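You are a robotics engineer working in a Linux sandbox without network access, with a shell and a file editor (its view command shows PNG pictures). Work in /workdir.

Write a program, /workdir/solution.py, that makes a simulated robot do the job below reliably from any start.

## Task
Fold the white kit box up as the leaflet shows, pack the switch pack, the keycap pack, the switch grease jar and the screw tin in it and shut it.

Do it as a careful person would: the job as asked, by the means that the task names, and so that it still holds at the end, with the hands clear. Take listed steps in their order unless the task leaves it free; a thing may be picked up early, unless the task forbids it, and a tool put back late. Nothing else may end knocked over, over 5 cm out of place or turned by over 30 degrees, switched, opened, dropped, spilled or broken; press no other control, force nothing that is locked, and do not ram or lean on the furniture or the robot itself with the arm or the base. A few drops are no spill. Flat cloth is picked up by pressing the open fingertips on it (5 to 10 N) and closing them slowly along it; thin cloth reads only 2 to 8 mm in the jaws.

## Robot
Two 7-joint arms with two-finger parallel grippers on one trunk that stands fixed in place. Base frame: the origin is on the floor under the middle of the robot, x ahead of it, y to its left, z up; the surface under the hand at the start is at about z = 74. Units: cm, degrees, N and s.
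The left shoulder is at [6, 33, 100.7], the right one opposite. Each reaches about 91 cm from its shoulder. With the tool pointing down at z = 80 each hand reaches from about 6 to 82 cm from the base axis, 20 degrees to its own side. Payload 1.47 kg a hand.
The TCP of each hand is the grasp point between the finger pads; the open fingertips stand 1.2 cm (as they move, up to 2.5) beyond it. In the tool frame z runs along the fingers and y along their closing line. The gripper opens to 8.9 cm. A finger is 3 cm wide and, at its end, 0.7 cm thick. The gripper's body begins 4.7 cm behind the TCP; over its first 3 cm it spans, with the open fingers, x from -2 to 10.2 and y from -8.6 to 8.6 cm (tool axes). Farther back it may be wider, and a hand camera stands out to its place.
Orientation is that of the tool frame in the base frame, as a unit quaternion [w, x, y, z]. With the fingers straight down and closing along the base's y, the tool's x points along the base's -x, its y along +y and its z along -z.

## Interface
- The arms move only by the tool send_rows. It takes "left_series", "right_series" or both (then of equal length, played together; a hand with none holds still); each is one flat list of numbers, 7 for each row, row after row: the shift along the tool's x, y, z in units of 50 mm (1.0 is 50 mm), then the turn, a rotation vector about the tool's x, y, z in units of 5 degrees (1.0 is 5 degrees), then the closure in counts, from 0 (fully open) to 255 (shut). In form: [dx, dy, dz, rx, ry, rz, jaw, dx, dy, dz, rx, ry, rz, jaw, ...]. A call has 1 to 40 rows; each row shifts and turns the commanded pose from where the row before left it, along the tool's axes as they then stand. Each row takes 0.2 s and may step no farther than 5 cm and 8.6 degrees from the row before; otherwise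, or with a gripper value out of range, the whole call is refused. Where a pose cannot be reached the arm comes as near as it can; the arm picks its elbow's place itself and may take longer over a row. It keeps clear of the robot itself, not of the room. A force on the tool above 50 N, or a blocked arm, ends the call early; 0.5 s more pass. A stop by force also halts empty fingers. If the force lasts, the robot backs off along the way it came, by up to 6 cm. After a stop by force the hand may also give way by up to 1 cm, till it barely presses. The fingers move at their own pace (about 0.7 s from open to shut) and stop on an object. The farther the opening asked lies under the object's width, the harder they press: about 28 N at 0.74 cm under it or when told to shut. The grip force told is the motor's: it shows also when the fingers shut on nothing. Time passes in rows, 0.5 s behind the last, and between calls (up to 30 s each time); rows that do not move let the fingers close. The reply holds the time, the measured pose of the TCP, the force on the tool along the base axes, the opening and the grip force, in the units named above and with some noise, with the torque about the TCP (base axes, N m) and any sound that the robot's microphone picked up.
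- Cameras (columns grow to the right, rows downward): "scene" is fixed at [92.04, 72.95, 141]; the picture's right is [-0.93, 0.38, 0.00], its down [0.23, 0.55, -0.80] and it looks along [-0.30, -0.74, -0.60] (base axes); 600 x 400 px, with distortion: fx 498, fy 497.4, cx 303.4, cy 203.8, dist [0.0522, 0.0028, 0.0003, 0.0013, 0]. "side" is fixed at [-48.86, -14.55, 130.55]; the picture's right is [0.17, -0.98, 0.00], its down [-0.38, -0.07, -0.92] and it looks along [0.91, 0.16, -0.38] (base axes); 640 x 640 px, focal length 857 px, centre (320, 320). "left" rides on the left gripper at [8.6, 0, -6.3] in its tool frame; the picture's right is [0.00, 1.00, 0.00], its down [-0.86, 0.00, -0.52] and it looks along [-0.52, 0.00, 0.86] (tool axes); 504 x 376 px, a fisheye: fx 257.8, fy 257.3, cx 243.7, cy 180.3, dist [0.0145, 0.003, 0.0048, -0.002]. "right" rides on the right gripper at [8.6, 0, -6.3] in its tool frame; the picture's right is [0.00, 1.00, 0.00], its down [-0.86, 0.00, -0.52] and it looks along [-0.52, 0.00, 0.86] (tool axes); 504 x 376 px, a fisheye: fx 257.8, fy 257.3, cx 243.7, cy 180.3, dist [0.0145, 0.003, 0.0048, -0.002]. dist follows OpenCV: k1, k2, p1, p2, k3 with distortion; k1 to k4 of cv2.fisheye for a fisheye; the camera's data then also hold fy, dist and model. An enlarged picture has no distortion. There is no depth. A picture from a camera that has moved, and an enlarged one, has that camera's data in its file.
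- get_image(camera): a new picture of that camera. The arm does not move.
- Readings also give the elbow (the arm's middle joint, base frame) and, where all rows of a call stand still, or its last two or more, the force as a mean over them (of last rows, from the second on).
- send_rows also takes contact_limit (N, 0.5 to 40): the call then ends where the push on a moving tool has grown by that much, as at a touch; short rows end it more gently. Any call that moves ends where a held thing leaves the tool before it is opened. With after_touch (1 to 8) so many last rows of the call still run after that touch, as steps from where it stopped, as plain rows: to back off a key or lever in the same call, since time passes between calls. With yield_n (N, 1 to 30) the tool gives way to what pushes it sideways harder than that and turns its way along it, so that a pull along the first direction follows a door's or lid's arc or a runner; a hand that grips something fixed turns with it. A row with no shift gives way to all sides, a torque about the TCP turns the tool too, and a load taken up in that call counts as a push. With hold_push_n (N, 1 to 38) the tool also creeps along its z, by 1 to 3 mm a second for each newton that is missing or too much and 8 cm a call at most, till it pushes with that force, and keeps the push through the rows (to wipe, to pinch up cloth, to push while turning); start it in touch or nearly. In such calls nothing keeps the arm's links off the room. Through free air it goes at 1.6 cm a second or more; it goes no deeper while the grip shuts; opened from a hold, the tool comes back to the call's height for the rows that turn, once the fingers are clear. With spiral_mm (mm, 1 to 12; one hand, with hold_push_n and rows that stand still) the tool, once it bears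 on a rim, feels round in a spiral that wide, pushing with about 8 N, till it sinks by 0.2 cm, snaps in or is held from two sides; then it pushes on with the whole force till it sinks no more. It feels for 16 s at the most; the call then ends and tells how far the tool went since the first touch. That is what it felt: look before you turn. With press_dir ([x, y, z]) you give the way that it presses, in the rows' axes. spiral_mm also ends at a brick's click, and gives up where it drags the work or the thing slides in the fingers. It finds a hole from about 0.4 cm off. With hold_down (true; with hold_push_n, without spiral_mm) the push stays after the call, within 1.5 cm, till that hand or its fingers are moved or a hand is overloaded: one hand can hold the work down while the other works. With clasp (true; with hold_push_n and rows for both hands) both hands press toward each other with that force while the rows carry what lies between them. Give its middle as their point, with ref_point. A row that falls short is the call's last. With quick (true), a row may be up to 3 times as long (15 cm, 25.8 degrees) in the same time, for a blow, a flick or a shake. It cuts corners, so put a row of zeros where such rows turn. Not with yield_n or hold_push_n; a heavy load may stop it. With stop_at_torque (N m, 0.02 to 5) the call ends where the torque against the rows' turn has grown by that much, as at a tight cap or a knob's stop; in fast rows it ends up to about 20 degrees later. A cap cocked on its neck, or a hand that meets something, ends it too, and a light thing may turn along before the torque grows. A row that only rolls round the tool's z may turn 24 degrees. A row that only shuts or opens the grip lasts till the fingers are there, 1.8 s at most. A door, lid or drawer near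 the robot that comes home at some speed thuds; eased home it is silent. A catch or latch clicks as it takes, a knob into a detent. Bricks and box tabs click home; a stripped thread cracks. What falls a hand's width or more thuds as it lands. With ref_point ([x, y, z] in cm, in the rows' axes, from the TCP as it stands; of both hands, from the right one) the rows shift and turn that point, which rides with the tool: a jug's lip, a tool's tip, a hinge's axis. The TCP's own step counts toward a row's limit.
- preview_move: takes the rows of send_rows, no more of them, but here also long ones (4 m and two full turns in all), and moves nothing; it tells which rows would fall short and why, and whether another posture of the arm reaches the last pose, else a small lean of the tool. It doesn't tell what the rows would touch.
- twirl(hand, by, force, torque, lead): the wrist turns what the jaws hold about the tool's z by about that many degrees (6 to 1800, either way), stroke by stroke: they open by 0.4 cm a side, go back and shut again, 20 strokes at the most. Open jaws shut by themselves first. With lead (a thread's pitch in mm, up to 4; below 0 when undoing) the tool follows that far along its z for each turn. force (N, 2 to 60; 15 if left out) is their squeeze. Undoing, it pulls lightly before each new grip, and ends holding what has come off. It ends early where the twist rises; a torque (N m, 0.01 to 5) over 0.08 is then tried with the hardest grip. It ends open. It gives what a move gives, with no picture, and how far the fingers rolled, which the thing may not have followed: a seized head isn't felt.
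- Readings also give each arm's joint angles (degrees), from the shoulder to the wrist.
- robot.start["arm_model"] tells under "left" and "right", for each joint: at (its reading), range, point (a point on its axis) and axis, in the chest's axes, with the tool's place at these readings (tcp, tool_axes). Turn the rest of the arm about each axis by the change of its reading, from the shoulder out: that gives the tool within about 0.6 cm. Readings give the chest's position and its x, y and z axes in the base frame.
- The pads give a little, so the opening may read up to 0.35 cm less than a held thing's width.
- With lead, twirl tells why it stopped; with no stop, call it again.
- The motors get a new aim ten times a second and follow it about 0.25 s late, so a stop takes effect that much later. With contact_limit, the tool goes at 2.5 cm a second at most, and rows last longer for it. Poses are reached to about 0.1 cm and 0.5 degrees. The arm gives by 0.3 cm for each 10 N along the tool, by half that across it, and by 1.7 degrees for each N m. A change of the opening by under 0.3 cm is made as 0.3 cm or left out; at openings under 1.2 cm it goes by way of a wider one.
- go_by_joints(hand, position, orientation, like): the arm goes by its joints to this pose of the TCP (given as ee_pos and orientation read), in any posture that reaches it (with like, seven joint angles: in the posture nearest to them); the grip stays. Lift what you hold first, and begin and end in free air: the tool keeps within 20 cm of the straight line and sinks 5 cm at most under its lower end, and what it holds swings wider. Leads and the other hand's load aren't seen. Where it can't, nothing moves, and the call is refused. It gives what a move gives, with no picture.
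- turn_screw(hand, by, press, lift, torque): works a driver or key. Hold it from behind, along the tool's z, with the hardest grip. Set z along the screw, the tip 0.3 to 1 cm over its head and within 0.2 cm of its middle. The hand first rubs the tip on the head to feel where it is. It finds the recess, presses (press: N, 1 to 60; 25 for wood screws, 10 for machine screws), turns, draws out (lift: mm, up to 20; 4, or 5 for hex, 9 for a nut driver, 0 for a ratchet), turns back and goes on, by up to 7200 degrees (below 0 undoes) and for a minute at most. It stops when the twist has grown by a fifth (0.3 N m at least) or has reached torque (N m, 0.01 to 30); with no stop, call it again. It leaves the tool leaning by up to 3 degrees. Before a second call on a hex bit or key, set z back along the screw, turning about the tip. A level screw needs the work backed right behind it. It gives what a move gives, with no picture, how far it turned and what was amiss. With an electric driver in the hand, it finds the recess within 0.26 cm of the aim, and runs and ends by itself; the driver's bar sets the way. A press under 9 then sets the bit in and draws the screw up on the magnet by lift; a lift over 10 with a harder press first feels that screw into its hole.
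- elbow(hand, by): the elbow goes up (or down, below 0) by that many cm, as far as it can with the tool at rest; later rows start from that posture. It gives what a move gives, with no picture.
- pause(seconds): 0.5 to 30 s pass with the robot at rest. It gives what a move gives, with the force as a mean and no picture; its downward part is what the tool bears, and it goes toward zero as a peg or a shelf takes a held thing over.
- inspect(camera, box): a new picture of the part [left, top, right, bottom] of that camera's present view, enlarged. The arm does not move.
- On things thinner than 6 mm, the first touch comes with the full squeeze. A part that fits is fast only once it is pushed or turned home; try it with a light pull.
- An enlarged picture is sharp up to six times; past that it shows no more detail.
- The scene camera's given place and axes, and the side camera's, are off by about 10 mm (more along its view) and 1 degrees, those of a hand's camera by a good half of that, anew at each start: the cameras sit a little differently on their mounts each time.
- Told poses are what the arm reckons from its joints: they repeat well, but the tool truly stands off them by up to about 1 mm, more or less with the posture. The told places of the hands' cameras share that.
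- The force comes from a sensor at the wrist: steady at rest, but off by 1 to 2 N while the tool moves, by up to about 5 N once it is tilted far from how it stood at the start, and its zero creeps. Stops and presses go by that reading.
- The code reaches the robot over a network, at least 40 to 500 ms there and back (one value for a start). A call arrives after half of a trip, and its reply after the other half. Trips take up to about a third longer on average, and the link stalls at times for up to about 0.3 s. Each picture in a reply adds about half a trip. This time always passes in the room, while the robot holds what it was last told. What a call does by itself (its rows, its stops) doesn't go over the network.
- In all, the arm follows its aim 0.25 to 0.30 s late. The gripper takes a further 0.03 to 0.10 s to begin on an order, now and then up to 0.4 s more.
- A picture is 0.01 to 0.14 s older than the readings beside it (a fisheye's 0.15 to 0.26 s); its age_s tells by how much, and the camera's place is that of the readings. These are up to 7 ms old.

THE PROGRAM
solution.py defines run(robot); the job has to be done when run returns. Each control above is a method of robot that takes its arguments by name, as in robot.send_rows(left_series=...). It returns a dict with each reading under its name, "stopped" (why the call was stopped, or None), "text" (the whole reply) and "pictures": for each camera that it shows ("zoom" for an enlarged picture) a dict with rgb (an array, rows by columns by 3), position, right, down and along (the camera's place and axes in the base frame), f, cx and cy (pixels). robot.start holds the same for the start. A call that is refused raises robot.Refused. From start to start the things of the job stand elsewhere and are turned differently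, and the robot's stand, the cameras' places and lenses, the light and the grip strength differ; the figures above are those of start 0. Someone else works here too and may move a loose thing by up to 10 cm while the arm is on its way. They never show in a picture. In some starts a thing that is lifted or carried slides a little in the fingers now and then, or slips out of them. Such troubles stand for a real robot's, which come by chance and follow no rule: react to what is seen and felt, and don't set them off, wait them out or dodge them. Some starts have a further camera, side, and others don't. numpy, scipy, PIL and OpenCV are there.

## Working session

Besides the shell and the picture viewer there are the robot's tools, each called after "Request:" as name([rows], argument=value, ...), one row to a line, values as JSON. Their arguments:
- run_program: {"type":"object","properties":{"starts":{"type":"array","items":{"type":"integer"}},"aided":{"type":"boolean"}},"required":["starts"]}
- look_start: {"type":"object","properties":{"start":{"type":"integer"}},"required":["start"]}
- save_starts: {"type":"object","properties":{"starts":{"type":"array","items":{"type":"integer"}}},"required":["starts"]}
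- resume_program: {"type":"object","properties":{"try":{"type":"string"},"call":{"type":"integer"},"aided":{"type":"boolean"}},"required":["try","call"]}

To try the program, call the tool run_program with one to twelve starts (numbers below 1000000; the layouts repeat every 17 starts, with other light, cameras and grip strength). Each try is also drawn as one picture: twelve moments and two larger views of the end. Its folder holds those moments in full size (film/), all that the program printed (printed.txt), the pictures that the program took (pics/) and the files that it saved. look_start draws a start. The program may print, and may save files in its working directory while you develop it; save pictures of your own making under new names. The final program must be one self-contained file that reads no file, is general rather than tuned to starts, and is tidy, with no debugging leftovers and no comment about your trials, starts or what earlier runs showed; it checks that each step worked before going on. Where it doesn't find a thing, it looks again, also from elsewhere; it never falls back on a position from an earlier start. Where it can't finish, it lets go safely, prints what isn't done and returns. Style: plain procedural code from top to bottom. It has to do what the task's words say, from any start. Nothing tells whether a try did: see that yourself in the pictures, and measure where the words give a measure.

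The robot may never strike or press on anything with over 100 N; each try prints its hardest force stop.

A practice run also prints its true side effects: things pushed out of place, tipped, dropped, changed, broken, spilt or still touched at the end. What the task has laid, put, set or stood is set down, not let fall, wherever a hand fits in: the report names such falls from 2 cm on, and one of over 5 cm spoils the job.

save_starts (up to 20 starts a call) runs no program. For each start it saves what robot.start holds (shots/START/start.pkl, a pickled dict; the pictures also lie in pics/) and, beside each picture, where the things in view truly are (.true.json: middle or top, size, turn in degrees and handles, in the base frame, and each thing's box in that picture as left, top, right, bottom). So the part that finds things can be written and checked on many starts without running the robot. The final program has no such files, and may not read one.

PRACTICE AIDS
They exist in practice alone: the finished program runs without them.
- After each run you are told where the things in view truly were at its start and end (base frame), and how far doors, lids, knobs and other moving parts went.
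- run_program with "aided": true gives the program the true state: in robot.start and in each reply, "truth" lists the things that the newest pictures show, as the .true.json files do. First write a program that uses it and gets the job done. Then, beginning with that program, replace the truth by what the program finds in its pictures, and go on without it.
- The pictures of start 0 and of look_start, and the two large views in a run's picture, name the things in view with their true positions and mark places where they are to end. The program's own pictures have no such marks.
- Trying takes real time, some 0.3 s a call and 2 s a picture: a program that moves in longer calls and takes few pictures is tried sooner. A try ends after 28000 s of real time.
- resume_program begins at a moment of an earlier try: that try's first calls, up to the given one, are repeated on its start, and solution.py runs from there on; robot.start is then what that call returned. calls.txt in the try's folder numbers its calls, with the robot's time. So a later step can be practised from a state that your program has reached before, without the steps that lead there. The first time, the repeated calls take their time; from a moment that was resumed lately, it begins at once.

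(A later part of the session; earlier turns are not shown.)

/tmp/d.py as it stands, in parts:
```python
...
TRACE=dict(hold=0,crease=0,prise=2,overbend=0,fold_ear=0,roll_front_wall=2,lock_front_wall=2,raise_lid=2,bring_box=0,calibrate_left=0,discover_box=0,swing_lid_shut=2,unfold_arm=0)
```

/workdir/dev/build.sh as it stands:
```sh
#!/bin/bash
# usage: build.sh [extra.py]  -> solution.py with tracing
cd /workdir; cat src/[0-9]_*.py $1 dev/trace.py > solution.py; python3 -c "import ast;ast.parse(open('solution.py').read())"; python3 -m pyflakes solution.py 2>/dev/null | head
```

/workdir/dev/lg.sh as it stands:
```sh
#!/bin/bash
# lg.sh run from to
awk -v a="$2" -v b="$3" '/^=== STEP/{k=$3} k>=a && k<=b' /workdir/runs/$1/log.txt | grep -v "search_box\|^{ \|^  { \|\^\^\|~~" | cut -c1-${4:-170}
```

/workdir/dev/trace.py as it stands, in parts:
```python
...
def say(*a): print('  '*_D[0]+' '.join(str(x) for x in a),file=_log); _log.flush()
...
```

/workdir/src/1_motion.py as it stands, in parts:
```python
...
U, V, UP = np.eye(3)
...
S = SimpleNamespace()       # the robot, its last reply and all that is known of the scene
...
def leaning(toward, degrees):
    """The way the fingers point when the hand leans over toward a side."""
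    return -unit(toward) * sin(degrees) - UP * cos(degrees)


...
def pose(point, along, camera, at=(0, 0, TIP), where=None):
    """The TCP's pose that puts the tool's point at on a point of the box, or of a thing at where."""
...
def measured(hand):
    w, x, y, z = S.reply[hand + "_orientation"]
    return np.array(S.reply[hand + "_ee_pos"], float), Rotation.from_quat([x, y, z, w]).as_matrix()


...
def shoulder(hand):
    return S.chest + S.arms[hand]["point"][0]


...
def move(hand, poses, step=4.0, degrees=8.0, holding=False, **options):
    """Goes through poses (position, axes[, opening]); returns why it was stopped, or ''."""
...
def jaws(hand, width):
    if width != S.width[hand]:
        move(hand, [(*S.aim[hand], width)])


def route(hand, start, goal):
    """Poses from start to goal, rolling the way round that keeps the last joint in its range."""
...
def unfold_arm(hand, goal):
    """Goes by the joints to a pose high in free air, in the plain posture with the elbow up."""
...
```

Request:
run_program(starts=[4,6,13,1], aided=true)

```text
start 4: the program ran to its end; ended at 225 s after 101 calls; force stops 0; side effects: none; picture: runs/057_start4/film.png
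truly, at the start (base frame, cm): white kit box middle [44.7, -11.1, 74.1], turned -138.0 degrees; switch pack middle [62.7, 4.8, 74.9], turned -118.0 degrees; white kit box inside top [44.8, -11.2, 74.3], turned -138.0 degrees; keycap pack middle [63.4, 23.6, 74.8], turned 49.0 degrees; switch grease jar middle [59.2, 13.8, 75.0], turned 123.0 degrees; screw tin middle [69.0, 16.3, 74.8], turned -104.0 degrees; white kit box back wall middle [50.4, -17.5, 74.1], turned to -0.0 degrees (shut 90.0, open 0.0); white kit box right back ear middle [41.0, -25.8, 74.1], turned to 0.0 degrees (shut 90.0, open 0.0); white kit box lid middle [55.8, -23.4, 74.1], turned to -0.0 degrees (shut 90.0, open 0.0); white kit box right side middle [35.3, -19.5, 74.1], turned to 0.0 degrees (shut 90.0, open 0.0); white kit box right lid wing middle [47.5, -31.3, 74.1], turned to 0.0 degrees (shut 90.0, open 0.0); white kit box front wall middle [38.9, -4.7, 74.1], turned to -0.0 degrees (shut 90.0, open 0.0); white kit box lid flap middle [60.9, -29.1, 74.1], turned to 0.0 degrees (shut 90.0, open 0.0); white kit box left back ear middle [59.7, -9.0, 74.1], turned to 0.0 degrees (shut 90.0, open 0.0); white kit box right front ear middle [29.5, -13.0, 74.1], turned to -0.0 degrees (shut 90.0, open 0.0); white kit box left lid wing middle [64.5, -16.0, 74.1], turned to 0.0 degrees (shut 90.0, open 0.0)
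truly, at the end (base frame, cm): white kit box middle [35.0, -7.5, 74.2], turned -131.0 degrees; switch pack middle [62.7, 4.8, 74.9], turned -118.0 degrees; white kit box inside top [35.1, -7.6, 74.3], turned -131.0 degrees; keycap pack middle [63.4, 23.6, 74.8], turned 49.0 degrees; switch grease jar middle [59.2, 13.8, 75.0], turned 123.0 degrees; screw tin middle [69.0, 16.3, 74.8], turned -104.0 degrees; white kit box back wall middle [41.5, -13.1, 74.1], turned to -0.0 degrees (shut 90.0, open 0.0); white kit box right lid wing middle [40.3, -27.2, 74.2], turned to 0.0 degrees (shut 90.0, open 0.0); white kit box right back ear middle [34.3, -21.3, 76.4], turned to -0.9 degrees (shut 90.0, open 0.0); white kit box right side middle [27.9, -15.7, 76.4], turned to 71.9 degrees (shut 90.0, open 0.0); white kit box lid middle [47.6, -18.4, 74.2], turned to 0.0 degrees (shut 90.0, open 0.0); white kit box left back ear middle [49.7, -3.6, 74.2], turned to 0.1 degrees (shut 90.0, open 0.0); white kit box left side middle [43.2, 2.0, 74.2], turned to 0.1 degrees (shut 90.0, open 0.0); white kit box front wall middle [28.5, -1.9, 74.2], turned to 0.1 degrees (shut 90.0, open 0.0); white kit box left lid wing middle [55.3, -9.9, 74.2], turned to 0.0 degrees (shut 90.0, open 0.0); white kit box right front ear middle [21.2, -10.0, 76.4], turned to -0.8 degrees (shut 90.0, open 0.0)
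truly, parts that move: white kit box back wall turns from 90 (shut) to 0 (open) degrees: -0 at the start, -0 to 0.1 on the way, -0 at the end; white kit box right back ear turns from 90 (shut) to 0 (open) degrees: 0 at the start, -6.7 to 0.1 on the way, -0.9 at the end; white kit box lid turns from 90 (shut) to 0 (open) degrees: -0 at the start, -0.1 to -0 on the way, 0 at the end; white kit box right side turns from 90 (shut) to 0 (open) degrees: 0 at the start, 0 to 138.2 on the way, 71.9 at the end; white kit box right lid wing turns from 90 (shut) to 0 (open) degrees: 0 at the start, 0 to 0 on the way, 0 at the end; white kit box front wall turns from 90 (shut) to 0 (open) degrees: -0 at the start, -0 to 0.1 on the way, 0.1 at the end; white kit box lid flap turns from 90 (shut) to 0 (open) degrees: 0 at the start, 0 to 0 on the way, 0 at the end; white kit box left back ear turns from 90 (shut) to 0 (open) degrees: 0 at the start, 0 to 0.1 on the way, 0.1 at the end

start 6: the program ran to its end; ended at 198 s after 100 calls; force stops 0; side effects: none; picture: runs/057_start6/film.png
truly, at the start (base frame, cm): white kit box middle [41.3, -9.1, 74.1], turned -146.0 degrees; switch pack middle [59.9, 1.9, 74.9], turned -106.0 degrees; white kit box inside top [41.4, -9.3, 74.3], turned -146.0 degrees; keycap pack middle [59.5, 16.7, 74.8], turned -156.0 degrees; switch grease jar middle [55.4, 9.7, 75.0], turned -143.0 degrees; screw tin middle [71.2, 14.5, 74.8], turned -84.0 degrees; white kit box back wall middle [46.1, -16.2, 74.1], turned to -0.0 degrees (shut 90.0, open 0.0); white kit box right back ear middle [35.7, -23.2, 74.1], turned to 0.0 degrees (shut 90.0, open 0.0); white kit box right lid wing middle [41.3, -29.5, 74.1],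 turned to 0.0 degrees (shut 90.0, open 0.0); white kit box lid middle [50.6, -22.9, 74.1], turned to -0.0 degrees (shut 90.0, open 0.0); white kit box right side middle [30.9, -16.2, 74.1], turned to 0.0 degrees (shut 90.0, open 0.0); white kit box left front ear middle [46.8, 5.2, 74.1], turned to -0.0 degrees (shut 90.0, open 0.0); white kit box lid flap middle [54.9, -29.2, 74.1], turned to 0.0 degrees (shut 90.0, open 0.0); white kit box left back ear middle [56.5, -9.1, 74.1], turned to 0.0 degrees (shut 90.0, open 0.0); white kit box front wall middle [36.5, -2.0, 74.1], turned to -0.0 degrees (shut 90.0, open 0.0); white kit box left lid wing middle [60.3, -16.7, 74.1], turned to 0.0 degrees (shut 90.0, open 0.0)
truly, at the end (base frame, cm): white kit box middle [37.8, -11.3, 74.1], turned -139.0 degrees; switch pack middle [59.9, 1.9, 74.9], turned -106.0 degrees; white kit box inside top [38.0, -11.4, 74.3], turned -139.0 degrees; keycap pack middle [59.5, 16.7, 74.8], turned -156.0 degrees; switch grease jar middle [55.4, 9.7, 75.0], turned -143.0 degrees; screw tin middle [71.2, 14.5, 74.8], turned -84.0 degrees; white kit box back wall middle [43.5, -17.7, 74.2], turned to 0.0 degrees (shut 90.0, open 0.0); white kit box right lid wing middle [40.4, -31.5, 74.2], turned to 0.0 degrees (shut 90.0, open 0.0); white kit box right back ear middle [35.3, -24.9, 76.4], turned to -0.9 degrees (shut 90.0, open 0.0); white kit box left back ear middle [52.9, -9.4, 74.2], turned to 0.1 degrees (shut 90.0, open 0.0); white kit box lid middle [48.8, -23.8, 74.2], turned to -0.0 degrees (shut 90.0, open 0.0); white kit box right side middle [29.7, -18.5, 76.5], turned to 72.3 degrees (shut 90.0, open 0.0); white kit box left side middle [47.3, -3.0, 74.2], turned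 to 0.1 degrees (shut 90.0, open 0.0); white kit box left lid wing middle [57.6, -16.4, 74.2], turned to 0.0 degrees (shut 90.0, open 0.0); white kit box front wall middle [32.2, -4.8, 74.2], turned to 0.0 degrees (shut 90.0, open 0.0); white kit box wall top middle [30.4, -2.8, 74.2], turned to -0.0 degrees (shut 90.0, open 0.0)
truly, parts that move: white kit box back wall turns from 90 (shut) to 0 (open) degrees: -0 at the start, -0 to 0.1 on the way, 0 at the end; white kit box right back ear turns from 90 (shut) to 0 (open) degrees: 0 at the start, -9.4 to 0 on the way, -0.9 at the end; white kit box right lid wing turns from 90 (shut) to 0 (open) degrees: 0 at the start, 0 to 0 on the way, 0 at the end; white kit box lid turns from 90 (shut) to 0 (open) degrees: -0 at the start, -0 to -0 on the way, -0 at the end; white kit box right side turns from 90 (shut) to 0 (open) degrees: 0 at the start, 0 to 139.6 on the way, 72.3 at the end; white kit box left front ear turns from 90 (shut) to 0 (open) degrees: -0 at the start, -0 to -0 on the way, 0 at the end; white kit box lid flap turns from 90 (shut) to 0 (open) degrees: 0 at the start, 0 to 0 on the way, -0 at the end; white kit box left back ear turns from 90 (shut) to 0 (open) degrees: 0 at the start, 0 to 0.1 on the way, 0.1 at the end

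start 13: the program ran to its end; ended at 293 s after 157 calls; force stops 0; side effects: parts box is still touched; picture: runs/057_start13/film.png
truly, at the start (base frame, cm): white kit box middle [43.1, -17.9, 74.1], turned -80.0 degrees; switch pack middle [36.7, 7.1, 74.9], turned 129.0 degrees; white kit box inside top [43.3, -17.9, 74.3], turned -80.0 degrees; keycap pack middle [46.4, 5.8, 74.8], turned -97.0 degrees; switch grease jar middle [53.8, 22.8, 75.0], turned 82.0 degrees; screw tin middle [53.0, 5.3, 74.8], turned 20.0 degrees; white kit box front wall middle [34.6, -19.5, 74.1], turned to -0.0 degrees (shut 90.0, open 0.0); kit box leaflet middle [68.5, 20.9, 87.3], turned -89.0 degrees; white kit box wall top middle [32.0, -19.9, 74.1], turned to -0.0 degrees (shut 90.0, open 0.0); white kit box right side middle [45.4, -30.3, 74.1], turned to 0.0 degrees (shut 90.0, open 0.0); white kit box back wall middle [51.5, -16.3, 74.1], turned to -0.0 degrees (shut 90.0, open 0.0); white kit box inner wall middle [29.3, -20.4, 74.1], turned to -0.0 degrees (shut 90.0, open 0.0); white kit box right front ear middle [36.8, -31.8, 74.1], turned to -0.0 degrees (shut 90.0, open 0.0); white kit box right back ear middle [53.7, -28.7, 74.1], turned to 0.0 degrees (shut 90.0, open 0.0); white kit box left side middle [40.8, -5.5, 74.1], turned to 0.0 degrees (shut 90.0, open 0.0); white kit box left front ear middle [32.2, -7.1, 74.1], turned to -0.0 degrees (shut 90.0, open 0.0)
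truly, at the end (base frame, cm): white kit box middle [39.9, -15.4, 74.1], turned -123.0 degrees; switch pack middle [36.7, 7.1, 74.9], turned 129.0 degrees; white kit box inside top [40.0, -15.5, 74.3], turned -123.0 degrees; keycap pack middle [46.4, 5.8, 74.8], turned -97.0 degrees; switch grease jar middle [53.8, 22.8, 75.0], turned 82.0 degrees; screw tin middle [53.0, 5.3, 74.8], turned 20.0 degrees; white kit box back wall middle [47.1, -20.1, 74.1], turned to 0.2 degrees (shut 90.0, open 0.0); white kit box left back ear middle [50.0, -11.9, 77.2], turned to 74.2 degrees (shut 90.0, open 0.0); white kit box right back ear middle [40.9, -26.1, 77.2], turned to 70.9 degrees (shut 90.0, open 0.0); white kit box right side middle [34.0, -24.5, 76.4], turned to 72.3 degrees (shut 90.0, open 0.0); white kit box lid middle [53.8, -24.5, 74.2], turned to -0.1 degrees (shut 90.0, open 0.0); white kit box left side middle [45.8, -6.3, 76.4], turned to 72.2 degrees (shut 90.0, open 0.0); white kit box front wall middle [32.7, -10.7, 74.2], turned to 0.0 degrees (shut 90.0, open 0.0); white kit box left front ear middle [38.7, -4.8, 77.3], turned to 71.3 degrees (shut 90.0, open 0.0); white kit box wall top middle [30.4, -9.2, 74.2], turned to -0.0 degrees (shut 90.0, open 0.0); white kit box right lid wing middle [47.8, -34.2, 74.2], turned to 0.0 degrees (shut 90.0, open 0.0)
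truly, parts that move: white kit box front wall turns from 90 (shut) to 0 (open) degrees: -0 at the start, -0 to 0.1 on the way, 0 at the end; white kit box wall top turns from 90 (shut) to 0 (open) degrees: -0 at the start, -0 to -0 on the way, -0 at the end; white kit box right side turns from 90 (shut) to 0 (open) degrees: 0 at the start, 0 to 139.5 on the way, 72.3 at the end; white kit box back wall turns from 90 (shut) to 0 (open) degrees: -0 at the start, -0 to 0.2 on the way, 0.2 at the end; white kit box inner wall turns from 90 (shut) to 0 (open) degrees: -0 at the start, -0 to -0 on the way, -0 at the end; white kit box right front ear turns from 90 (shut) to 0 (open) degrees: -0 at the start, -9.1 to -0 on the way, -0.7 at the end; white kit box right back ear turns from 90 (shut) to 0 (open) degrees: 0 at the start, -9.1 to 136.2 on the way, 70.9 at the end; white kit box left side turns from 90 (shut) to 0 (open) degrees: 0 at the start, 0 to 137.8 on the way, 72.2 at the end
At the right front ear: the left hand could not get to its place (out of reach).

start 1: the program ran to its end; ended at 932 s after 503 calls; force stops 0; side effects: none; picture: runs/057_start1/film.png
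truly, at the start (base frame, cm): white kit box middle [57.2, -13.8, 74.1], turned -135.0 degrees; switch pack middle [80.0, 8.3, 74.9], turned -21.0 degrees; white kit box inside top [57.3, -13.9, 74.3], turned -135.0 degrees; keycap pack middle [66.4, 7.5, 74.8], turned 141.0 degrees; switch grease jar middle [86.8, 14.8, 75.0], turned -174.0 degrees; screw tin middle [75.9, -1.9, 74.8], turned -38.0 degrees; white kit box right front ear middle [42.1, -16.5, 74.1], turned to -0.0 degrees (shut 90.0, open 0.0); white kit box right side middle [48.3, -22.7, 74.1], turned to 0.0 degrees (shut 90.0, open 0.0); white kit box front wall middle [51.1, -7.7, 74.1], turned to -0.0 degrees (shut 90.0, open 0.0); white kit box wall top middle [49.2, -5.8, 74.1], turned to -0.0 degrees (shut 90.0, open 0.0); white kit box right back ear middle [54.3, -28.7, 74.1], turned to 0.0 degrees (shut 90.0, open 0.0); white kit box inner wall middle [47.3, -3.9, 74.1], turned to -0.0 degrees (shut 90.0, open 0.0); white kit box back wall middle [63.2, -19.9, 74.1], turned to -0.0 degrees (shut 90.0, open 0.0); white kit box right lid wing middle [61.0, -33.9, 74.1], turned to 0.0 degrees (shut 90.0, open 0.0); white kit box left front ear middle [59.9, 1.3, 74.1], turned to -0.0 degrees (shut 90.0, open 0.0); white kit box lid middle [68.9, -25.6, 74.1], turned to -0.0 degrees (shut 90.0, open 0.0)
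truly, at the end (base frame, cm): white kit box middle [48.8, -12.5, 74.1], turned -135.0 degrees; switch pack middle [80.0, 8.3, 74.9], turned -21.0 degrees; white kit box inside top [48.9, -12.7, 74.3], turned -135.0 degrees; keycap pack middle [66.4, 7.5, 74.8], turned 141.0 degrees; switch grease jar middle [86.8, 14.8, 75.0], turned -174.0 degrees; screw tin middle [75.9, -1.9, 74.8], turned -38.0 degrees; white kit box left lid wing middle [56.0, -6.0, 77.3], turned to 87.7 degrees (shut 90.0, open 0.0); white kit box left side middle [56.0, -5.4, 76.6], turned to 89.5 degrees (shut 90.0, open 0.0); white kit box left front ear middle [49.9, -3.3, 76.6], turned to 89.6 degrees (shut 90.0, open 0.0); white kit box wall top middle [44.7, -8.4, 79.0], turned to 80.7 degrees (shut 90.0, open 0.0); white kit box lid middle [49.3, -13.0, 79.0], turned to 91.8 degrees (shut 90.0, open 0.0); white kit box left back ear middle [58.2, -11.5, 76.6], turned to 89.4 degrees (shut 90.0, open 0.0); white kit box lid flap middle [45.3, -9.0, 77.2], turned to 87.7 degrees (shut 90.0, open 0.0); white kit box inner wall middle [45.0, -8.6, 76.7], turned to 98.3 degrees (shut 90.0, open 0.0); white kit box front wall middle [44.5, -8.1, 76.6], turned to 89.5 degrees (shut 90.0, open 0.0); white kit box back wall middle [53.2, -17.0, 76.6], turned to 87.3 degrees (shut 90.0, open 0.0)
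truly, parts that move: white kit box right front ear turns from 90 (shut) to 0 (open) degrees: -0 at the start, -6.9 to 137 on the way, 89.6 at the end; white kit box right side turns from 90 (shut) to 0 (open) degrees: 0 at the start, 0 to 138.4 on the way, 89.5 at the end; white kit box front wall turns from 90 (shut) to 0 (open) degrees: -0 at the start, -0 to 96.7 on the way, 89.5 at the end; white kit box wall top turns from 90 (shut) to 0 (open) degrees: -0 at the start, -0.4 to 89.6 on the way, 80.7 at the end; white kit box right back ear turns from 90 (shut) to 0 (open) degrees: 0 at the start, -6.9 to 168.8 on the way, 89.4 at the end; white kit box inner wall turns from 90 (shut) to 0 (open) degrees: -0 at the start, -0.2 to 111.5 on the way, 98.3 at the end; white kit box back wall turns from 90 (shut) to 0 (open) degrees: -0 at the start, -0.1 to 87.3 on the way, 87.3 at the end; white kit box right lid wing turns from 90 (shut) to 0 (open) degrees: 0 at the start, 0 to 164.7 on the way, 87.7 at the end
```

```bash
cd /workdir; for r in 4 6; do echo; dev/lg.sh 057_start$r 2 9 230 | grep -v "File\|try:\|isidentifier\|^ *\. " | tail -14; done;  dev/lg.sh 057_start13 3 9 260 | grep -v "File\|try:\|isidentifier\|^ *\. " | tail -22
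```

```text
=== STEP 2 fold_left_side_and_ears call 58 t 137.8
  fit 71 [[54, 23], [55, 36], [53, 21], [21, 2]] [  35.08   -7.58 -130.86] err(-0.01,-0.12,-0.1)
  fit 73 [[29, 34]] [  34.78   -7.49 -130.42] err(-0.14,0.18,-0.6)
  fit 85 [[54, 19], [55, 36], [53, 22], [23, 2]] [  35.09   -7.58 -130.87] err(-0.00,-0.12,-0.1)
  fit 87 [[30, 34]] [  34.77   -7.49 -130.47] err(-0.14,0.18,-0.5)
  fit 99 [[54, 18], [54, 36], [53, 22], [19, 3]] [  35.14   -7.55 -131.15] err(0.06,-0.14,0.1)
  fit 101 [[29, 34]] [  34.79   -7.48 -130.44] err(-0.13,0.17,-0.6)
Traceback (most recent call last):
<run_path>.Stuck: the left hand's pictures of the box do not agree

END {'calls': 101, 'pics': 24} t 224.9 real 277 rbe=-1 rs=72 rfe=-1

=== STEP 2 fold_left_side_and_ears call 60 t 131.6
  fit 72 [[56, 23], [51, 32], [50, 20], [19, 7]] [  37.71  -11.58 -137.44] err(-0.25,-0.14,-1.6)
  fit 74 [[28, 34]] [  37.67  -11.3  -137.74] err(-0.10,0.09,-1.3)
  fit 85 [[56, 24], [52, 32], [50, 18], [23, 6]] [  37.71  -11.56 -137.4 ] err(-0.24,-0.13,-1.6)
  fit 87 [[25, 34]] [  37.68  -11.29 -137.76] err(-0.08,0.08,-1.2)
  fit 98 [[56, 24], [50, 35], [49, 20], [22, 5]] [  37.71  -11.55 -137.46] err(-0.24,-0.13,-1.5)
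  fit 100 [[25, 34]] [  37.67  -11.3  -137.75] err(-0.10,0.09,-1.2)
Traceback (most recent call last):
<run_path>.Stuck: the left hand's pictures of the box do not agree

END {'calls': 100, 'pics': 24} t 197.7 real 235 rbe=-1 rs=72 rfe=-1
} bring_box  ->  call 138 t 271.3 rs=72 rfe=-1 rbe=71 ls=72 lfe=71 lbe=74
  fit 142 [[25, 33], [15, 17]] [  39.81  -15.35 -122.31] err(-0.00,0.10,-0.7)
  bear right tip [0.05 3.88 0.98] F [-1.41 -3.38 32.3 ] q [54.8, 33.4, -47.2, 119.6, 46.0, 71.5, 10.9]
  fit 148 [[20, 21]] [  39.93  -15.43 -121.94] err(-0.01,-0.04,-1.1)
} hold right 30 ->  call 148 t 285.0 rs=72 rfe=-1 rbe=71 ls=72 lfe=71 lbe=74
  >> 149 ['left hand out of reach, approached as far as the arm can: row 6 (row 6: the arm would meet the other arm; short by 2.1 cm and 3.0 degrees)']
  >> 150 ['left hand out of reach, approached as far as the arm can: row 1 (row 1: the arm would meet the other arm; short by 3.4 cm and 0.0 degrees)']
  } unfold_arm left ->  call 150 t 287.8 rs=72 rfe=-1 rbe=71 ls=72 lfe=71 lbe=74
  >> 151 ['left hand out of reach, approached as far as the arm can: row 3 (row 3: the arm would meet the other arm; short by 3.1 cm and 5.0 degrees)']
>> 152 ['left hand out of reach, approached as far as the arm can: row 2 (row 2: the arm would meet the other arm; short by 0.9 cm and 0.0 degrees)']
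>> 153 ['left hand out of reach, approached as far as the arm can: row 1 (row 1: the arm would meet the other arm; short by 2.3 cm and 0.0 degrees)']
>> 154 ['left hand out of reach, approached as far as the arm can: row 1 (row 1: the arm would meet the other arm; short by 3.4 cm and 0.0 degrees)']
} unfold_arm left ->  call 154 t 292.2 rs=72 rfe=-1 rbe=71 ls=72 lfe=71 lbe=74
>> 155 ['left hand out of reach, approached as far as the arm can: row 1 (row 1: the arm would meet the other arm; short by 2.3 cm and 0.0 degrees)']
               (fold_front_wall, "left", "front wall"))
    let_go(other(hand))
    hover(other(hand), *S.lookout[other(hand)])
    travel(hand, goal, point[2] + TIP)
    raise Stuck(f"the {hand} hand could not get to its place ({why})")
<run_path>.Stuck: the left hand could not get to its place (out of reach)

END {'calls': 155, 'pics': 28} t 293.2 real 388 rs=72 rfe=-1 rbe=71 ls=72 lfe=71 lbe=74
```

```bash
cd /workdir; dev/lg.sh 057_start1 3 3 190 | sed 's/rfe.*fw=/fw=/' | cut -c1-150 | tail -42;  dev/lg.sh 057_start1 4 9 210 | grep -v "^ *\. \|bear\|} hold\|fit " | cut -c1-150
```

```text
  fit 211 [[24, 32], [9, 1]] [  48.65  -12.71 -134.29] err(-0.18,0.17,-0.7)
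  bear right tip [-0.05  3.92  0.98] F [-1.79 -1.75 28.4 ] q [135.3, -61.6, -114.3, 105.7, -32.0, 63.3, 76.6]
  fit 216 [[14, 16]] [  48.93  -12.96 -134.19] err(-0.17,-0.20,-0.8)
} hold right 30 ->  call 216 t 382.9 fw=50 wt=52 rbe=71 iw=9 lfe=73 ls=72 lbe=72
  . 217 l 16 tip [ -2.02 -17.6   -0.51] F [-0.07  0.35  0.7 ] w 0.0 fw=50 wt=52 rbe=71 iw=9 lfe=73 ls=72 lbe=72
  . 218 l 1 tip [ -1.97 -17.54  -0.72] F [-0.21  0.36  0.4 ] w 0.0 fw=50 wt=52 rbe=71 iw=9 lfe=73 ls=72 lbe=72
  . 219 l 9 tip [ -1.98 -16.25  -0.67] F [-0.28  0.14  0.7 ] w 0.0 fw=50 wt=52 rbe=71 iw=9 lfe=73 ls=72 lbe=72
  . 220 l 2 tip [ -2.05 -16.05  -0.54] F [ 0.07 -0.07  0.4 ] w 0.0 fw=50 wt=52 rbe=71 iw=9 lfe=73 ls=72 lbe=72
  . 221 l 6 tip [ -2.04 -15.67   1.97] F [0.14 0.28 0.7 ] w 0.0 fw=50 wt=52 rbe=71 iw=9 lfe=73 ls=72 lbe=72
  . 222 l 7 tip [ -1.99 -13.01   6.82] F [-0.14  0.28  0.6 ] w 0.0 fw=50 wt=52 rbe=71 iw=9 lfe=73 ls=72 lbe=72
  >> 223 ['left hand out of reach, approached as far as the arm can: row 17 (row 17: joint 1 at its end (1 is at the shoulder); short by 0.3 cm and 2.
  . 223 l 27 tip [-1.99 -4.65  7.71] F [-0.21 -0.07  3.  ] w 0.0 fw=66 wt=66 rbe=71 iw=12 lfe=84 ls=70 lbe=72
  >> 224 ['left hand out of reach, approached as far as the arm can: row 2 (row 2: joint 1 at its end (1 is at the shoulder); short by 0.7 cm and 0.0 
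  . 224 l 13 tip [-1.99 -4.25  7.01] F [0.51 1.05 6.7 ] w 1.01 fw=73 wt=69 rbe=71 iw=14 lfe=98 ls=72 lbe=72
  . 225 l 6 tip [-2.04 -4.8   4.42] F [-0.43 -0.28 15.7 ] w 4.48 fw=78 wt=90 rbe=71 iw=19 lfe=104 ls=92 lbe=72
  . 226 l 3 tip [-2.06 -4.73  4.39] F [ -2.83 -11.7   30.4 ] w 4.4 fw=79 wt=86 rbe=71 iw=24 lfe=104 ls=92 lbe=72
  . 227 l 5 tip [-2.05 -4.5   4.02] F [-2.54 -4.99 37.4 ] w 3.53 fw=87 wt=38 rbe=71 iw=81 lfe=89 ls=83 lbe=72
  . 228 l 4 tip [-2.05 -4.4   3.84] F [-1.3   9.49 36.3 ] w 3.36 fw=90 wt=28 rbe=71 iw=92 lfe=91 ls=83 lbe=72
  . 229 l 4 tip [-2.03 -4.38  3.75] F [-0.63 17.83 34.9 ] w 3.36 fw=90 wt=28 rbe=71 iw=93 lfe=92 ls=83 lbe=72
} roll_front_wall  -> True call 229 t 407.1 fw=90 wt=28 rbe=71 iw=93 lfe=92 ls=83 lbe=72
  . 230 l 2 tip [-2.04 -4.38  3.78] F [1.33 4.93 6.2 ] w 3.28 fw=91 wt=27 rbe=71 iw=95 lfe=92 ls=83 lbe=72
  . 231 l 3 tip [-2.06 -4.42  4.04] F [0.74 2.4  8.6 ] w 3.16 fw=91 wt=27 rbe=71 iw=95 lfe=92 ls=83 lbe=72
  . 232 l 5 tip [-2.07 -4.48  4.  ] F [0.68 3.46 8.9 ] w 3.0 fw=91 wt=28 rbe=71 iw=95 lfe=92 ls=83 lbe=72
  . 233 l 5 tip [-2.1  -4.68  4.33] F [-1.94 -2.31 14.8 ] w 2.63 fw=91 wt=30 rbe=71 iw=95 lfe=93 ls=83 lbe=72
  . 234 l 5 tip [-2.12 -4.75  4.31] F [ 0.11  3.04 13.  ] w 2.49 fw=91 wt=31 rbe=71 iw=94 lfe=93 ls=84 lbe=72
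  . 235 l 5 tip [-2.15 -4.84  4.47] F [-2.78 -1.73 17.4 ] w 2.27 fw=91 wt=32 rbe=71 iw=94 lfe=93 ls=84 lbe=72
  . 236 l 5 tip [-2.15 -4.92  4.46] F [ 0.31  2.26 14.  ] w 2.16 fw=91 wt=34 rbe=71 iw=94 lfe=93 ls=84 lbe=72
  . 237 l 5 tip [-2.12 -5.01  4.62] F [-2.57 -2.23 19.  ] w 1.99 fw=91 wt=35 rbe=71 iw=94 lfe=93 ls=84 lbe=72
  . 238 l 5 tip [-2.18 -5.04  4.57] F [-0.69  1.71 16.1 ] w 1.88 fw=91 wt=36 rbe=71 iw=94 lfe=93 ls=84 lbe=72
  . 239 l 5 tip [-2.13 -5.14  4.69] F [-2.21 -1.74 19.4 ] w 1.71 fw=91 wt=37 rbe=71 iw=96 lfe=92 ls=84 lbe=72
  . 240 l 5 tip [-2.13 -5.17  4.66] F [-0.15 -0.42 17.9 ] w 1.65 fw=91 wt=40 rbe=71 iw=96 lfe=92 ls=85 lbe=72
  . 241 l 5 tip [-2.13 -5.22  4.66] F [-2.34 -0.32 19.7 ] w 1.57 fw=91 wt=42 rbe=71 iw=96 lfe=92 ls=85 lbe=72
  . 242 l 5 tip [-2.12 -5.27  4.62] F [-0.43 -0.42 16.5 ] w 1.48 fw=91 wt=47 rbe=71 iw=96 lfe=92 ls=86 lbe=72
  . 243 l 5 tip [-2.13 -5.49  4.42] F [-1.61 -4.22 17.1 ] w 1.12 fw=90 wt=55 rbe=71 iw=110 lfe=90 ls=87 lbe=72
  . 244 l 5 tip [-2.07 -5.55  4.12] F [ 0.79  0.91 10.4 ] w 0.95 fw=90 wt=69 rbe=71 iw=111 lfe=90 ls=88 lbe=72
  . 245 l 2 tip [-2.1  -5.59  4.08] F [-1.15  4.61  9.7 ] w 0.95 fw=90 wt=68 rbe=71 iw=111 lfe=90 ls=88 lbe=72
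  . 246 l 3 tip [-2.1  -5.58  4.07] F [ 0.21  5.65 22.6 ] w 0.95 fw=90 wt=68 rbe=71 iw=112 lfe=90 ls=88 lbe=72
  . 247 l 3 tip [-2.1  -5.58  4.  ] F [-0.55  6.87 32.7 ] w 1.01 fw=90 wt=74 rbe=71 iw=106 lfe=90 ls=88 lbe=72
  >> 248 ['heard: click, click']
  . 248 l 3 tip [-2.1  -5.57  3.91] F [-1.57  4.33 38.9 ] w 1.01 fw=90 wt=81 rbe=71 iw=99 lfe=90 ls=89 lbe=72
  . 249 l 2 tip [-2.1  -5.58  3.91] F [0.34 4.38 7.5 ] w 1.01 fw=90 wt=82 rbe=71 iw=99 lfe=90 ls=89 lbe=72
} lock_front_wall  -> True call 249 t 436.0 fw=90 wt=82 rbe=71 iw=99 lfe=90 ls=89 lbe=72
=== STEP 4 press_left_ear call 255 t 446.4
  >> 268 ['left hand out of reach, approached as far as the arm can: row 6 (row 6: joint 1 at its end (1 is at the shoulder); short by 1.9 cm and 5.0 
  >> 269 ['left hand out of reach, approached as far as the arm can: row 1 (row 1: joint 1 at its end (1 is at the shoulder); short by 2.0 cm and 0.0 
  } unfold_arm left ->  call 270 t 471.0 rfe=90 rs=89 fw=90 wt=81 rbe=71 iw=98 lfe=90 ls=89 lbe=72
  angle 277 89 | rfe=90 rs=89 fw=90 wt=81 rbe=71 iw=98 lfe=90 ls=89 lbe=89
  angle 277 90 | rfe=90 rs=89 fw=90 wt=81 rbe=71 iw=98 lfe=90 ls=89 lbe=89
} fold_ear left left back ear 0 60 170 80 -> True call 277 t 485.1 rfe=90 rs=89 fw=90 wt=81 rbe=71 iw=98 lfe=90 ls=89 lbe=89
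=== STEP 5 fold_wings_and_flap call 281 t 491.2
  } prise right 0 -> True call 298 t 522.9 rfe=90 rs=89 fw=90 wt=81 rbe=71 iw=98 rlw=24 lfe=90 ls=89 lbe=89
  } overbend right ->  call 301 t 533.6 rfe=90 rs=89 fw=90 wt=81 rbe=71 iw=98 rlw=86 lfe=90 ls=89 lbe=89
  angle 304 85 | rfe=90 rs=89 fw=90 wt=81 rbe=71 iw=98 rlw=86 lfe=90 ls=89 lbe=89
} crease right right wing 0 -> True call 304 t 535.8 rfe=90 rs=89 fw=90 wt=81 rbe=71 iw=98 rlw=86 lfe=90 ls=89 lbe=89
  } prise right 0 -> True call 325 t 577.4 rfe=90 rs=89 fw=90 wt=81 rbe=71 iw=98 rlw=86 lfe=90 ls=89 lbe=89 llw=19
  } overbend right ->  call 328 t 587.3 rfe=90 rs=89 fw=90 wt=81 rbe=71 iw=98 rlw=86 lfe=90 ls=89 lbe=89 llw=85
  angle 331 88 | rfe=90 rs=89 fw=90 wt=81 rbe=71 iw=98 rlw=86 lfe=90 ls=89 lbe=89 llw=85
} crease right left wing 0 -> True call 331 t 589.5 rfe=90 rs=89 fw=90 wt=81 rbe=71 iw=98 rlw=86 lfe=90 ls=89 lbe=89 llw=85
  } prise right 0 -> True call 353 t 634.1 rfe=90 rs=89 fw=90 wt=81 rbe=71 iw=98 rlw=86 lfe=90 ls=89 lbe=89 llw=85 lf=32
  } overbend right ->  call 356 t 642.4 rfe=90 rs=89 fw=90 wt=81 rbe=71 iw=98 rlw=86 lfe=90 ls=89 lbe=89 llw=85 lf=72
  angle 359 73 | rfe=90 rs=89 fw=90 wt=81 rbe=71 iw=98 rlw=86 lfe=90 ls=89 lbe=89 llw=85 lf=72
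} crease right flap 0 -> True call 359 t 645.4 rfe=90 rs=89 fw=90 wt=81 rbe=71 iw=98 rlw=86 lfe=90 ls=89 lbe=89 llw=85 lf=72
=== STEP 6 fold_back_wall call 363 t 652.7
  angle 380 88 | rfe=90 rs=89 fw=90 wt=81 rbe=89 iw=98 rlw=86 lfe=90 ls=89 lbe=89 llw=85 lf=72
  angle 380 92 | rfe=90 rs=89 fw=90 wt=81 rbe=89 iw=98 rlw=86 lfe=90 ls=89 lbe=89 llw=85 lf=72
} fold_ear right right back ear 0 60 170 80 -> True call 380 t 683.4 rfe=90 rs=89 fw=90 wt=81 rbe=89 iw=98 rlw=86 lfe=90 ls=89 lbe=89 llw=85 lf=72
  angle 393 0 | rfe=90 rs=89 fw=90 wt=81 rbe=89 iw=98 bw=34 rlw=85 lfe=90 ls=89 lbe=89 llw=85 lf=72
} raise_lid right back wall 0 -> False call 393 t 709.8 rfe=90 rs=89 fw=90 wt=81 rbe=89 iw=98 bw=34 rlw=85 lfe=90 ls=89 lbe=89 llw=85 lf=72
  angle 419 35 | rfe=90 rs=89 fw=90 wt=81 rbe=89 iw=98 bw=34 rlw=84 lfe=90 l=-1 ls=89 lbe=89 llw=85 lf=73
} raise_lid right back wall 1 -> True call 419 t 754.2 rfe=90 rs=89 fw=90 wt=81 rbe=89 iw=98 bw=34 rlw=84 lfe=90 l=-1 ls=89 lbe=89 llw=85 lf=73
=== STEP 7 tour call 421 t 757.0
=== STEP 8 shut_lid call 451 t 822.9
} swing_lid_shut  ->  call 470 t 861.4 rfe=90 rs=90 fw=90 wt=81 rbe=89 iw=98 bw=34 rlw=88 lfe=90 l=92 ls=90 lbe=89 llw=88 lf=88
=== STEP 9 tour call 474 t 867.6
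END {'calls': 503, 'pics': 74} t 932.3 real 1249 rfe=90 rs=90 fw=90 wt=81 rbe=89 iw=98 bw=87 rlw=88 lfe=90 l=92 ls=90 lbe=89 llw=88 lf=88
```

```bash
cd /workdir; dev/lg.sh 057_start1 3 3 250 | sed 's/r[a-z]*=[-0-9]* //g; s/l[a-z]*=[-0-9]* *//g' | cut -c1-200 | head -52; grep -h "bear" runs/057_start{1,13}/log.txt | cut -c1-150
```

```text
=== STEP 3 fold_front call 132 t 244.0
  fit 137 [[21, 30], [12, 5]] [  48.62  -12.56 -134.34] err(-0.10,0.16,-0.7)
} bring_box  ->  call 137 t 249.1 
  fit 141 [[25, 31], [13, 10]] [  48.61  -12.55 -134.36] err(-0.10,0.17,-0.6)
  bear right tip [0.07 4.02 0.95] F [-0.57 -0.28 30.2 ] q [135.0, -61.9, -113.9, 106.0, -32.7, 63.3, 77.2]
  fit 147 [[14, 20]] [  48.83  -12.59 -134.56] err(0.03,-0.01,-0.4)
} hold right 30 ->  call 147 t 262.2 
  angle 153 75 | 
  angle 153 72 | 
} fold_ear left right front ear 0 -> True call 153 t 276.4 
  . 154 l 14 tip [ -2.02 -17.49  -0.64] F [0.43 0.56 1.  ] w 0.0 
  . 155 l 9 tip [ -1.95 -16.51  -0.69] F [0.5  0.35 0.5 ] w 0.0 
  . 156 l 2 tip [ -2.01 -16.5   -0.56] F [ 1.09 -4.11  0.7 ] w 0.0 
  . 157 l 6 tip [ -2.   -16.05   2.07] F [ 1.17 -3.2   0.3 ] w 0.0 fw=10 wt=6 iw=5 
  . 158 l 7 tip [ -2.12 -13.06   6.92] F [ 0.34 -1.35 -0.9 ] w 0.0 fw=40 wt=10 iw=8 bw=1 
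  >> 159 ['left hand out of reach, approached as far as the arm can: row 22 (row 22: joint 1 at its end (1 is at the shoulder); short by 0.4 cm and 0.0 degrees)']
  . 159 l 26 tip [-2.54 -4.03  7.23] F [ 1.27 -0.16  5.6 ] w 0.0 fw=87 wt=44 iw=13 bw=1 
  >> 160 ['left hand out of reach, approached as far as the arm can: row 3 (row 3: joint 1 at its end (1 is at the shoulder); short by 0.6 cm and 1.0 degrees)']
  . 160 l 13 tip [-2.54 -3.61  6.25] F [-1.11  2.13 12.7 ] w 1.01 fw=97 wt=50 iw=14 bw=1 
  . 161 l 6 tip [-1.9  -5.33  3.42] F [0.15 0.71 7.2 ] w 4.68 fw=88 wt=52 iw=12 bw=1 
  . 162 l 3 tip [-1.9  -4.92  2.71] F [0.59 2.26 8.4 ] w 4.31 fw=87 wt=58 iw=14 bw=1 
  . 163 l 5 tip [-1.88 -4.93  2.37] F [-0.41  1.56 18.6 ] w 4.23 fw=86 wt=61 iw=16 bw=1 
  . 164 l 4 tip [-1.85 -5.42  2.13] F [-1.2   0.51 20.8 ] w 4.31 fw=80 wt=66 iw=19 
  . 165 l 4 tip [-1.86 -5.79  1.95] F [-0.86 -0.84 20.7 ] w 4.31 fw=76 wt=68 iw=24 
} roll_front_wall  -> True call 165 t 302.1 fw=76 wt=68 iw=24 
  . 166 l 2 tip [-1.82 -4.75  1.87] F [ -1.54 -11.01  15.  ] w 4.03 fw=91 wt=64 iw=19 
  . 167 l 3 tip [-1.9  -4.79  1.92] F [ -2.87 -10.08  15.4 ] w 3.92 fw=92 wt=64 iw=21 
  . 168 l 5 tip [-1.6  -4.87  1.87] F [ 3.64 -9.59 12.2 ] w 3.81 fw=91 wt=65 iw=22 
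  . 169 l 5 tip [-1.85 -4.93  1.92] F [ -1.68 -11.01  15.3 ] w 3.64 fw=91 wt=66 iw=21 
  . 170 l 5 tip [-1.59 -5.02  1.87] F [ 3.5  -9.73 12.2 ] w 3.47 fw=91 wt=68 iw=22 
  . 171 l 5 tip [-1.85 -5.1   1.9 ] F [ -1.97 -11.86  13.6 ] w 3.36 fw=91 wt=70 iw=20 
  . 172 l 5 tip [-1.55 -5.09  1.84] F [ 2.79 -9.72 12.2 ] w 3.36 fw=91 wt=71 iw=20 
  . 173 l 5 tip [-1.82 -5.08  1.83] F [ -1.4  -11.44  12.  ] w 3.36 fw=91 wt=72 iw=19 
  . 174 l 5 tip [-1.6  -5.14  1.73] F [ 3.16 -7.96  8.6 ] w 3.33 fw=91 wt=73 iw=20 
  . 175 l 5 tip [-1.84 -5.13  1.72] F [ -1.31 -10.1   10.4 ] w 3.33 fw=91 wt=74 iw=18 
  . 176 l 5 tip [-1.58 -5.13  1.69] F [ 3.73 -7.96  8.7 ] w 3.33 fw=91 wt=75 iw=18 
  . 177 l 5 tip [-1.82 -5.12  1.72] F [ -2.31 -10.51  10.4 ] w 3.33 fw=91 wt=76 iw=17 
  . 178 l 5 tip [-1.61 -5.12  1.64] F [ 3.09 -8.03  7.8 ] w 3.33 fw=91 wt=77 iw=17 
  . 179 l 5 tip [-1.83 -5.13  1.67] F [ -1.32 -10.38   9.7 ] w 3.33 fw=91 wt=77 iw=16 
  . 180 l 5 tip [-1.6  -5.11  1.64] F [ 3.38 -7.75  7.4 ] w 3.33 fw=91 wt=78 iw=16 
  . 181 l 2 tip [-1.72 -5.1   1.62] F [ 0.05 -7.78  8.6 ] w 3.33 fw=91 wt=77 iw=16 
  . 182 l 2 tip [-1.72 -5.1   1.62] F [ 0.06 -7.5   8.7 ] w 3.33 fw=91 wt=77 iw=16 
} lock_front_wall  -> False call 182 t 328.5 fw=91 wt=77 iw=16 
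  . 183 l 2 tip [-1.71 -5.09  1.62] F [-0.53 -9.89 13.5 ] w 3.33 fw=91 wt=77 iw=16 
  . 184 l 3 tip [-1.83 -5.1   1.57] F [ -1.97 -11.72  13.5 ] w 3.33 fw=91 wt=79 iw=16 
  . 185 l 5 tip [-1.64 -5.19  1.39] F [ 2.29 -9.93  9.3 ] w 3.19 fw=91 wt=82 iw=18 
  . 186 l 5 tip [-1.84 -5.24  1.31] F [-1.17 -9.53  8.5 ] w 3.11 fw=91 wt=82 iw=18 
  . 187 l 5 tip [-1.64 -5.28  1.19] F [ 2.09 -9.43  6.9 ] w 3.05 fw=91 wt=88 iw=16 
  . 188 l 5 tip [-1.83 -5.3   1.2 ] F [-0.51 -7.63  6.6 ] w 3.05 fw=91 wt=87 iw=16 
  . 189 l 5 tip [-1.63 -5.3   1.17] F [ 3.25 -6.75  5.1 ] w 3.05 fw=91 wt=89 iw=15 
  . 190 l 5 tip [-1.85 -5.27  1.2 ] F [-0.8  -7.91  6.5 ] w 3.05 fw=90 wt=87 iw=16 
  . 191 l 5 tip [-1.65 -5.29  1.16] F [ 2.37 -9.01  6.3 ] w 3.05 fw=90 wt=89 iw=14 
  bear left tip [-4.57  0.09  0.55] F [ 0.72  0.7  23.8 ] q [56.4, 61.7, -38.1, 67.0, 54.5, 64.0, 53.8]
  bear right tip [ 4.6  -0.03  0.6 ] F [-3.97 -0.81 26.1 ] q [89.6, 28.9, -66.4, 140.6, 73.5, 37.3, 99.5]
  bear left tip [-4.56  0.2   0.55] F [ 2.93  2.87 24.6 ] q [66.2, 47.0, -35.2, 92.8, 52.4, 52.0, 50.6]
  bear right tip [0.07 4.02 0.95] F [-0.57 -0.28 30.2 ] q [135.0, -61.9, -113.9, 106.0, -32.7, 63.3, 77.2]
  bear right tip [-0.05  3.92  0.98] F [-1.79 -1.75 28.4 ] q [135.3, -61.6, -114.3, 105.7, -32.0, 63.3, 76.6]
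  bear right tip [ 4.52 -0.05  0.6 ] F [-2.25  0.88 26.7 ] q [145.0, -17.8, -129.4, 147.2, -9.5, 11.8, 157.0]
  bear left tip [-3.02 17.5   0.37] F [-0.54  1.85 21.4 ] q [43.3, 60.8, 0.9, 74.8, -2.6, 7.1, 91.7]
  bear left tip [ 5.11 17.49  0.41] F [ 0.04  2.55 21.3 ] q [53.4, 61.9, -4.7, 72.8, -4.3, 8.4, 102.2]
  bear left tip [ 0.   15.44  0.41] F [-0.6   2.48 22.8 ] q [48.7, 57.1, -2.6, 82.4, 1.8, 3.0, 91.9]
  bear left tip [-4.45  0.11  0.52] F [-0.18  2.05 23.6 ] q [37.2, 40.5, 2.1, 95.5, 19.7, 39.5, 68.7]
  bear left tip [-4.55  0.06  0.54] F [ 0.52  1.62 24.  ] q [35.4, 40.8, 3.9, 95.0, 18.6, 40.3, 69.1]
  bear left tip [-6.82 -7.15  4.62] F [-0.2   0.64 15.4 ] q [37.5, 20.0, 1.3, 126.2, 66.8, 18.6, 116.1]
  bear left tip [-4.58  0.09  0.72] F [ 3.5   1.76 24.3 ] q [83.5, 35.4, -31.1, 115.0, 45.8, 22.9, 119.4]
  bear right tip [4.62 0.1  0.61] F [-0.45 -2.29 28.6 ] q [63.4, -1.0, -41.5, 159.3, 43.3, 17.6, 103.7]
  bear left tip [-4.57  0.06  0.67] F [ 2.6   3.19 25.3 ] q [97.9, 49.5, -58.2, 109.8, 73.5, 52.7, 57.5]
  bear right tip [0.05 3.88 0.98] F [-1.41 -3.38 32.3 ] q [54.8, 33.4, -47.2, 119.6, 46.0, 71.5, 10.9]
```

```bash
cd /workdir; cat > /tmp/p.py <<'P'

def q(h): return np.round(S.reply[h+'_joint angles']).astype(int).tolist(), np.round(np.array(S.reply[h+'_elbow'])-shoulder(h)).astype(int).tolist()
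def go(h,goal,tag,n=6):
    P=route(h,S.aim[h],goal)
    for k in range(0,len(P),n):
        why=move(h,P[k:k+n],4.9,8.5); say('   ',tag,q(h),why)
def el(h,by):
    t=S.reply['time_s']; S.reply=S.robot.elbow(hand=h,by=by); say('elbow',by,q(h),round(S.reply['time_s']-t,1)); S.aim[h]=measured(h)
def reset(h):
    t=S.reply['time_s']; unfold_arm(h,S.aim[h]); say('reset',q(h),round(S.reply['time_s']-t,1))
def probe():
    S.box=np.array([48.6,-12.5,-134.3])
    jaws('left',0); jaws('right',0)
    LL=pose((-14,-4,17),-UP,np.array([-1,-1,0])); RL=pose((20,19,17),-UP,np.array([1,.5,0]))
    go('right',RL,'RL',20)
    for mode in (0,1,2):
        h='left'; say('mode',mode)
        go(h,LL,'LL')
        if mode==1: el(h,20)
        if mode==2: reset(h)
        go(h,pose((13,-10,12),leaning(U,8),-U),'ear')
        go(h,pose((-2,-17,10),leaning(-V,17),-U),'strip')
        go(h,pose((-2,-17,2),leaning(-V,17),-U),'strip')
        go(h,pose((-2,-11,8),leaning(-V,17),-U),'roll',2)
        go(h,pose((-2,-3,5),leaning(-V,-8),-U),'roll',2)
        go(h,pose((-2,-6,12),-UP,-U),'up')
    go('left',LL,'LL',20)
    for mode in (0,1,2):
        h='right'; say('mode',mode)
        go(h,RL,'RL')
        if mode==1: el(h,20)
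        if mode==2: reset(h)
        go(h,pose((17,0,12),-UP,U),'side')
        go(h,pose((17,0,3),-UP,U),'side')
        go(h,pose((10,0,12),-UP,U),'side')
        go(h,RL,'RL')
        go(h,pose((0,4,8),leaning(V,30),V),'hold')
STEPS=['probe']; TRACE={}
P
dev/build.sh /tmp/p.py
```

```text
(no output)
```

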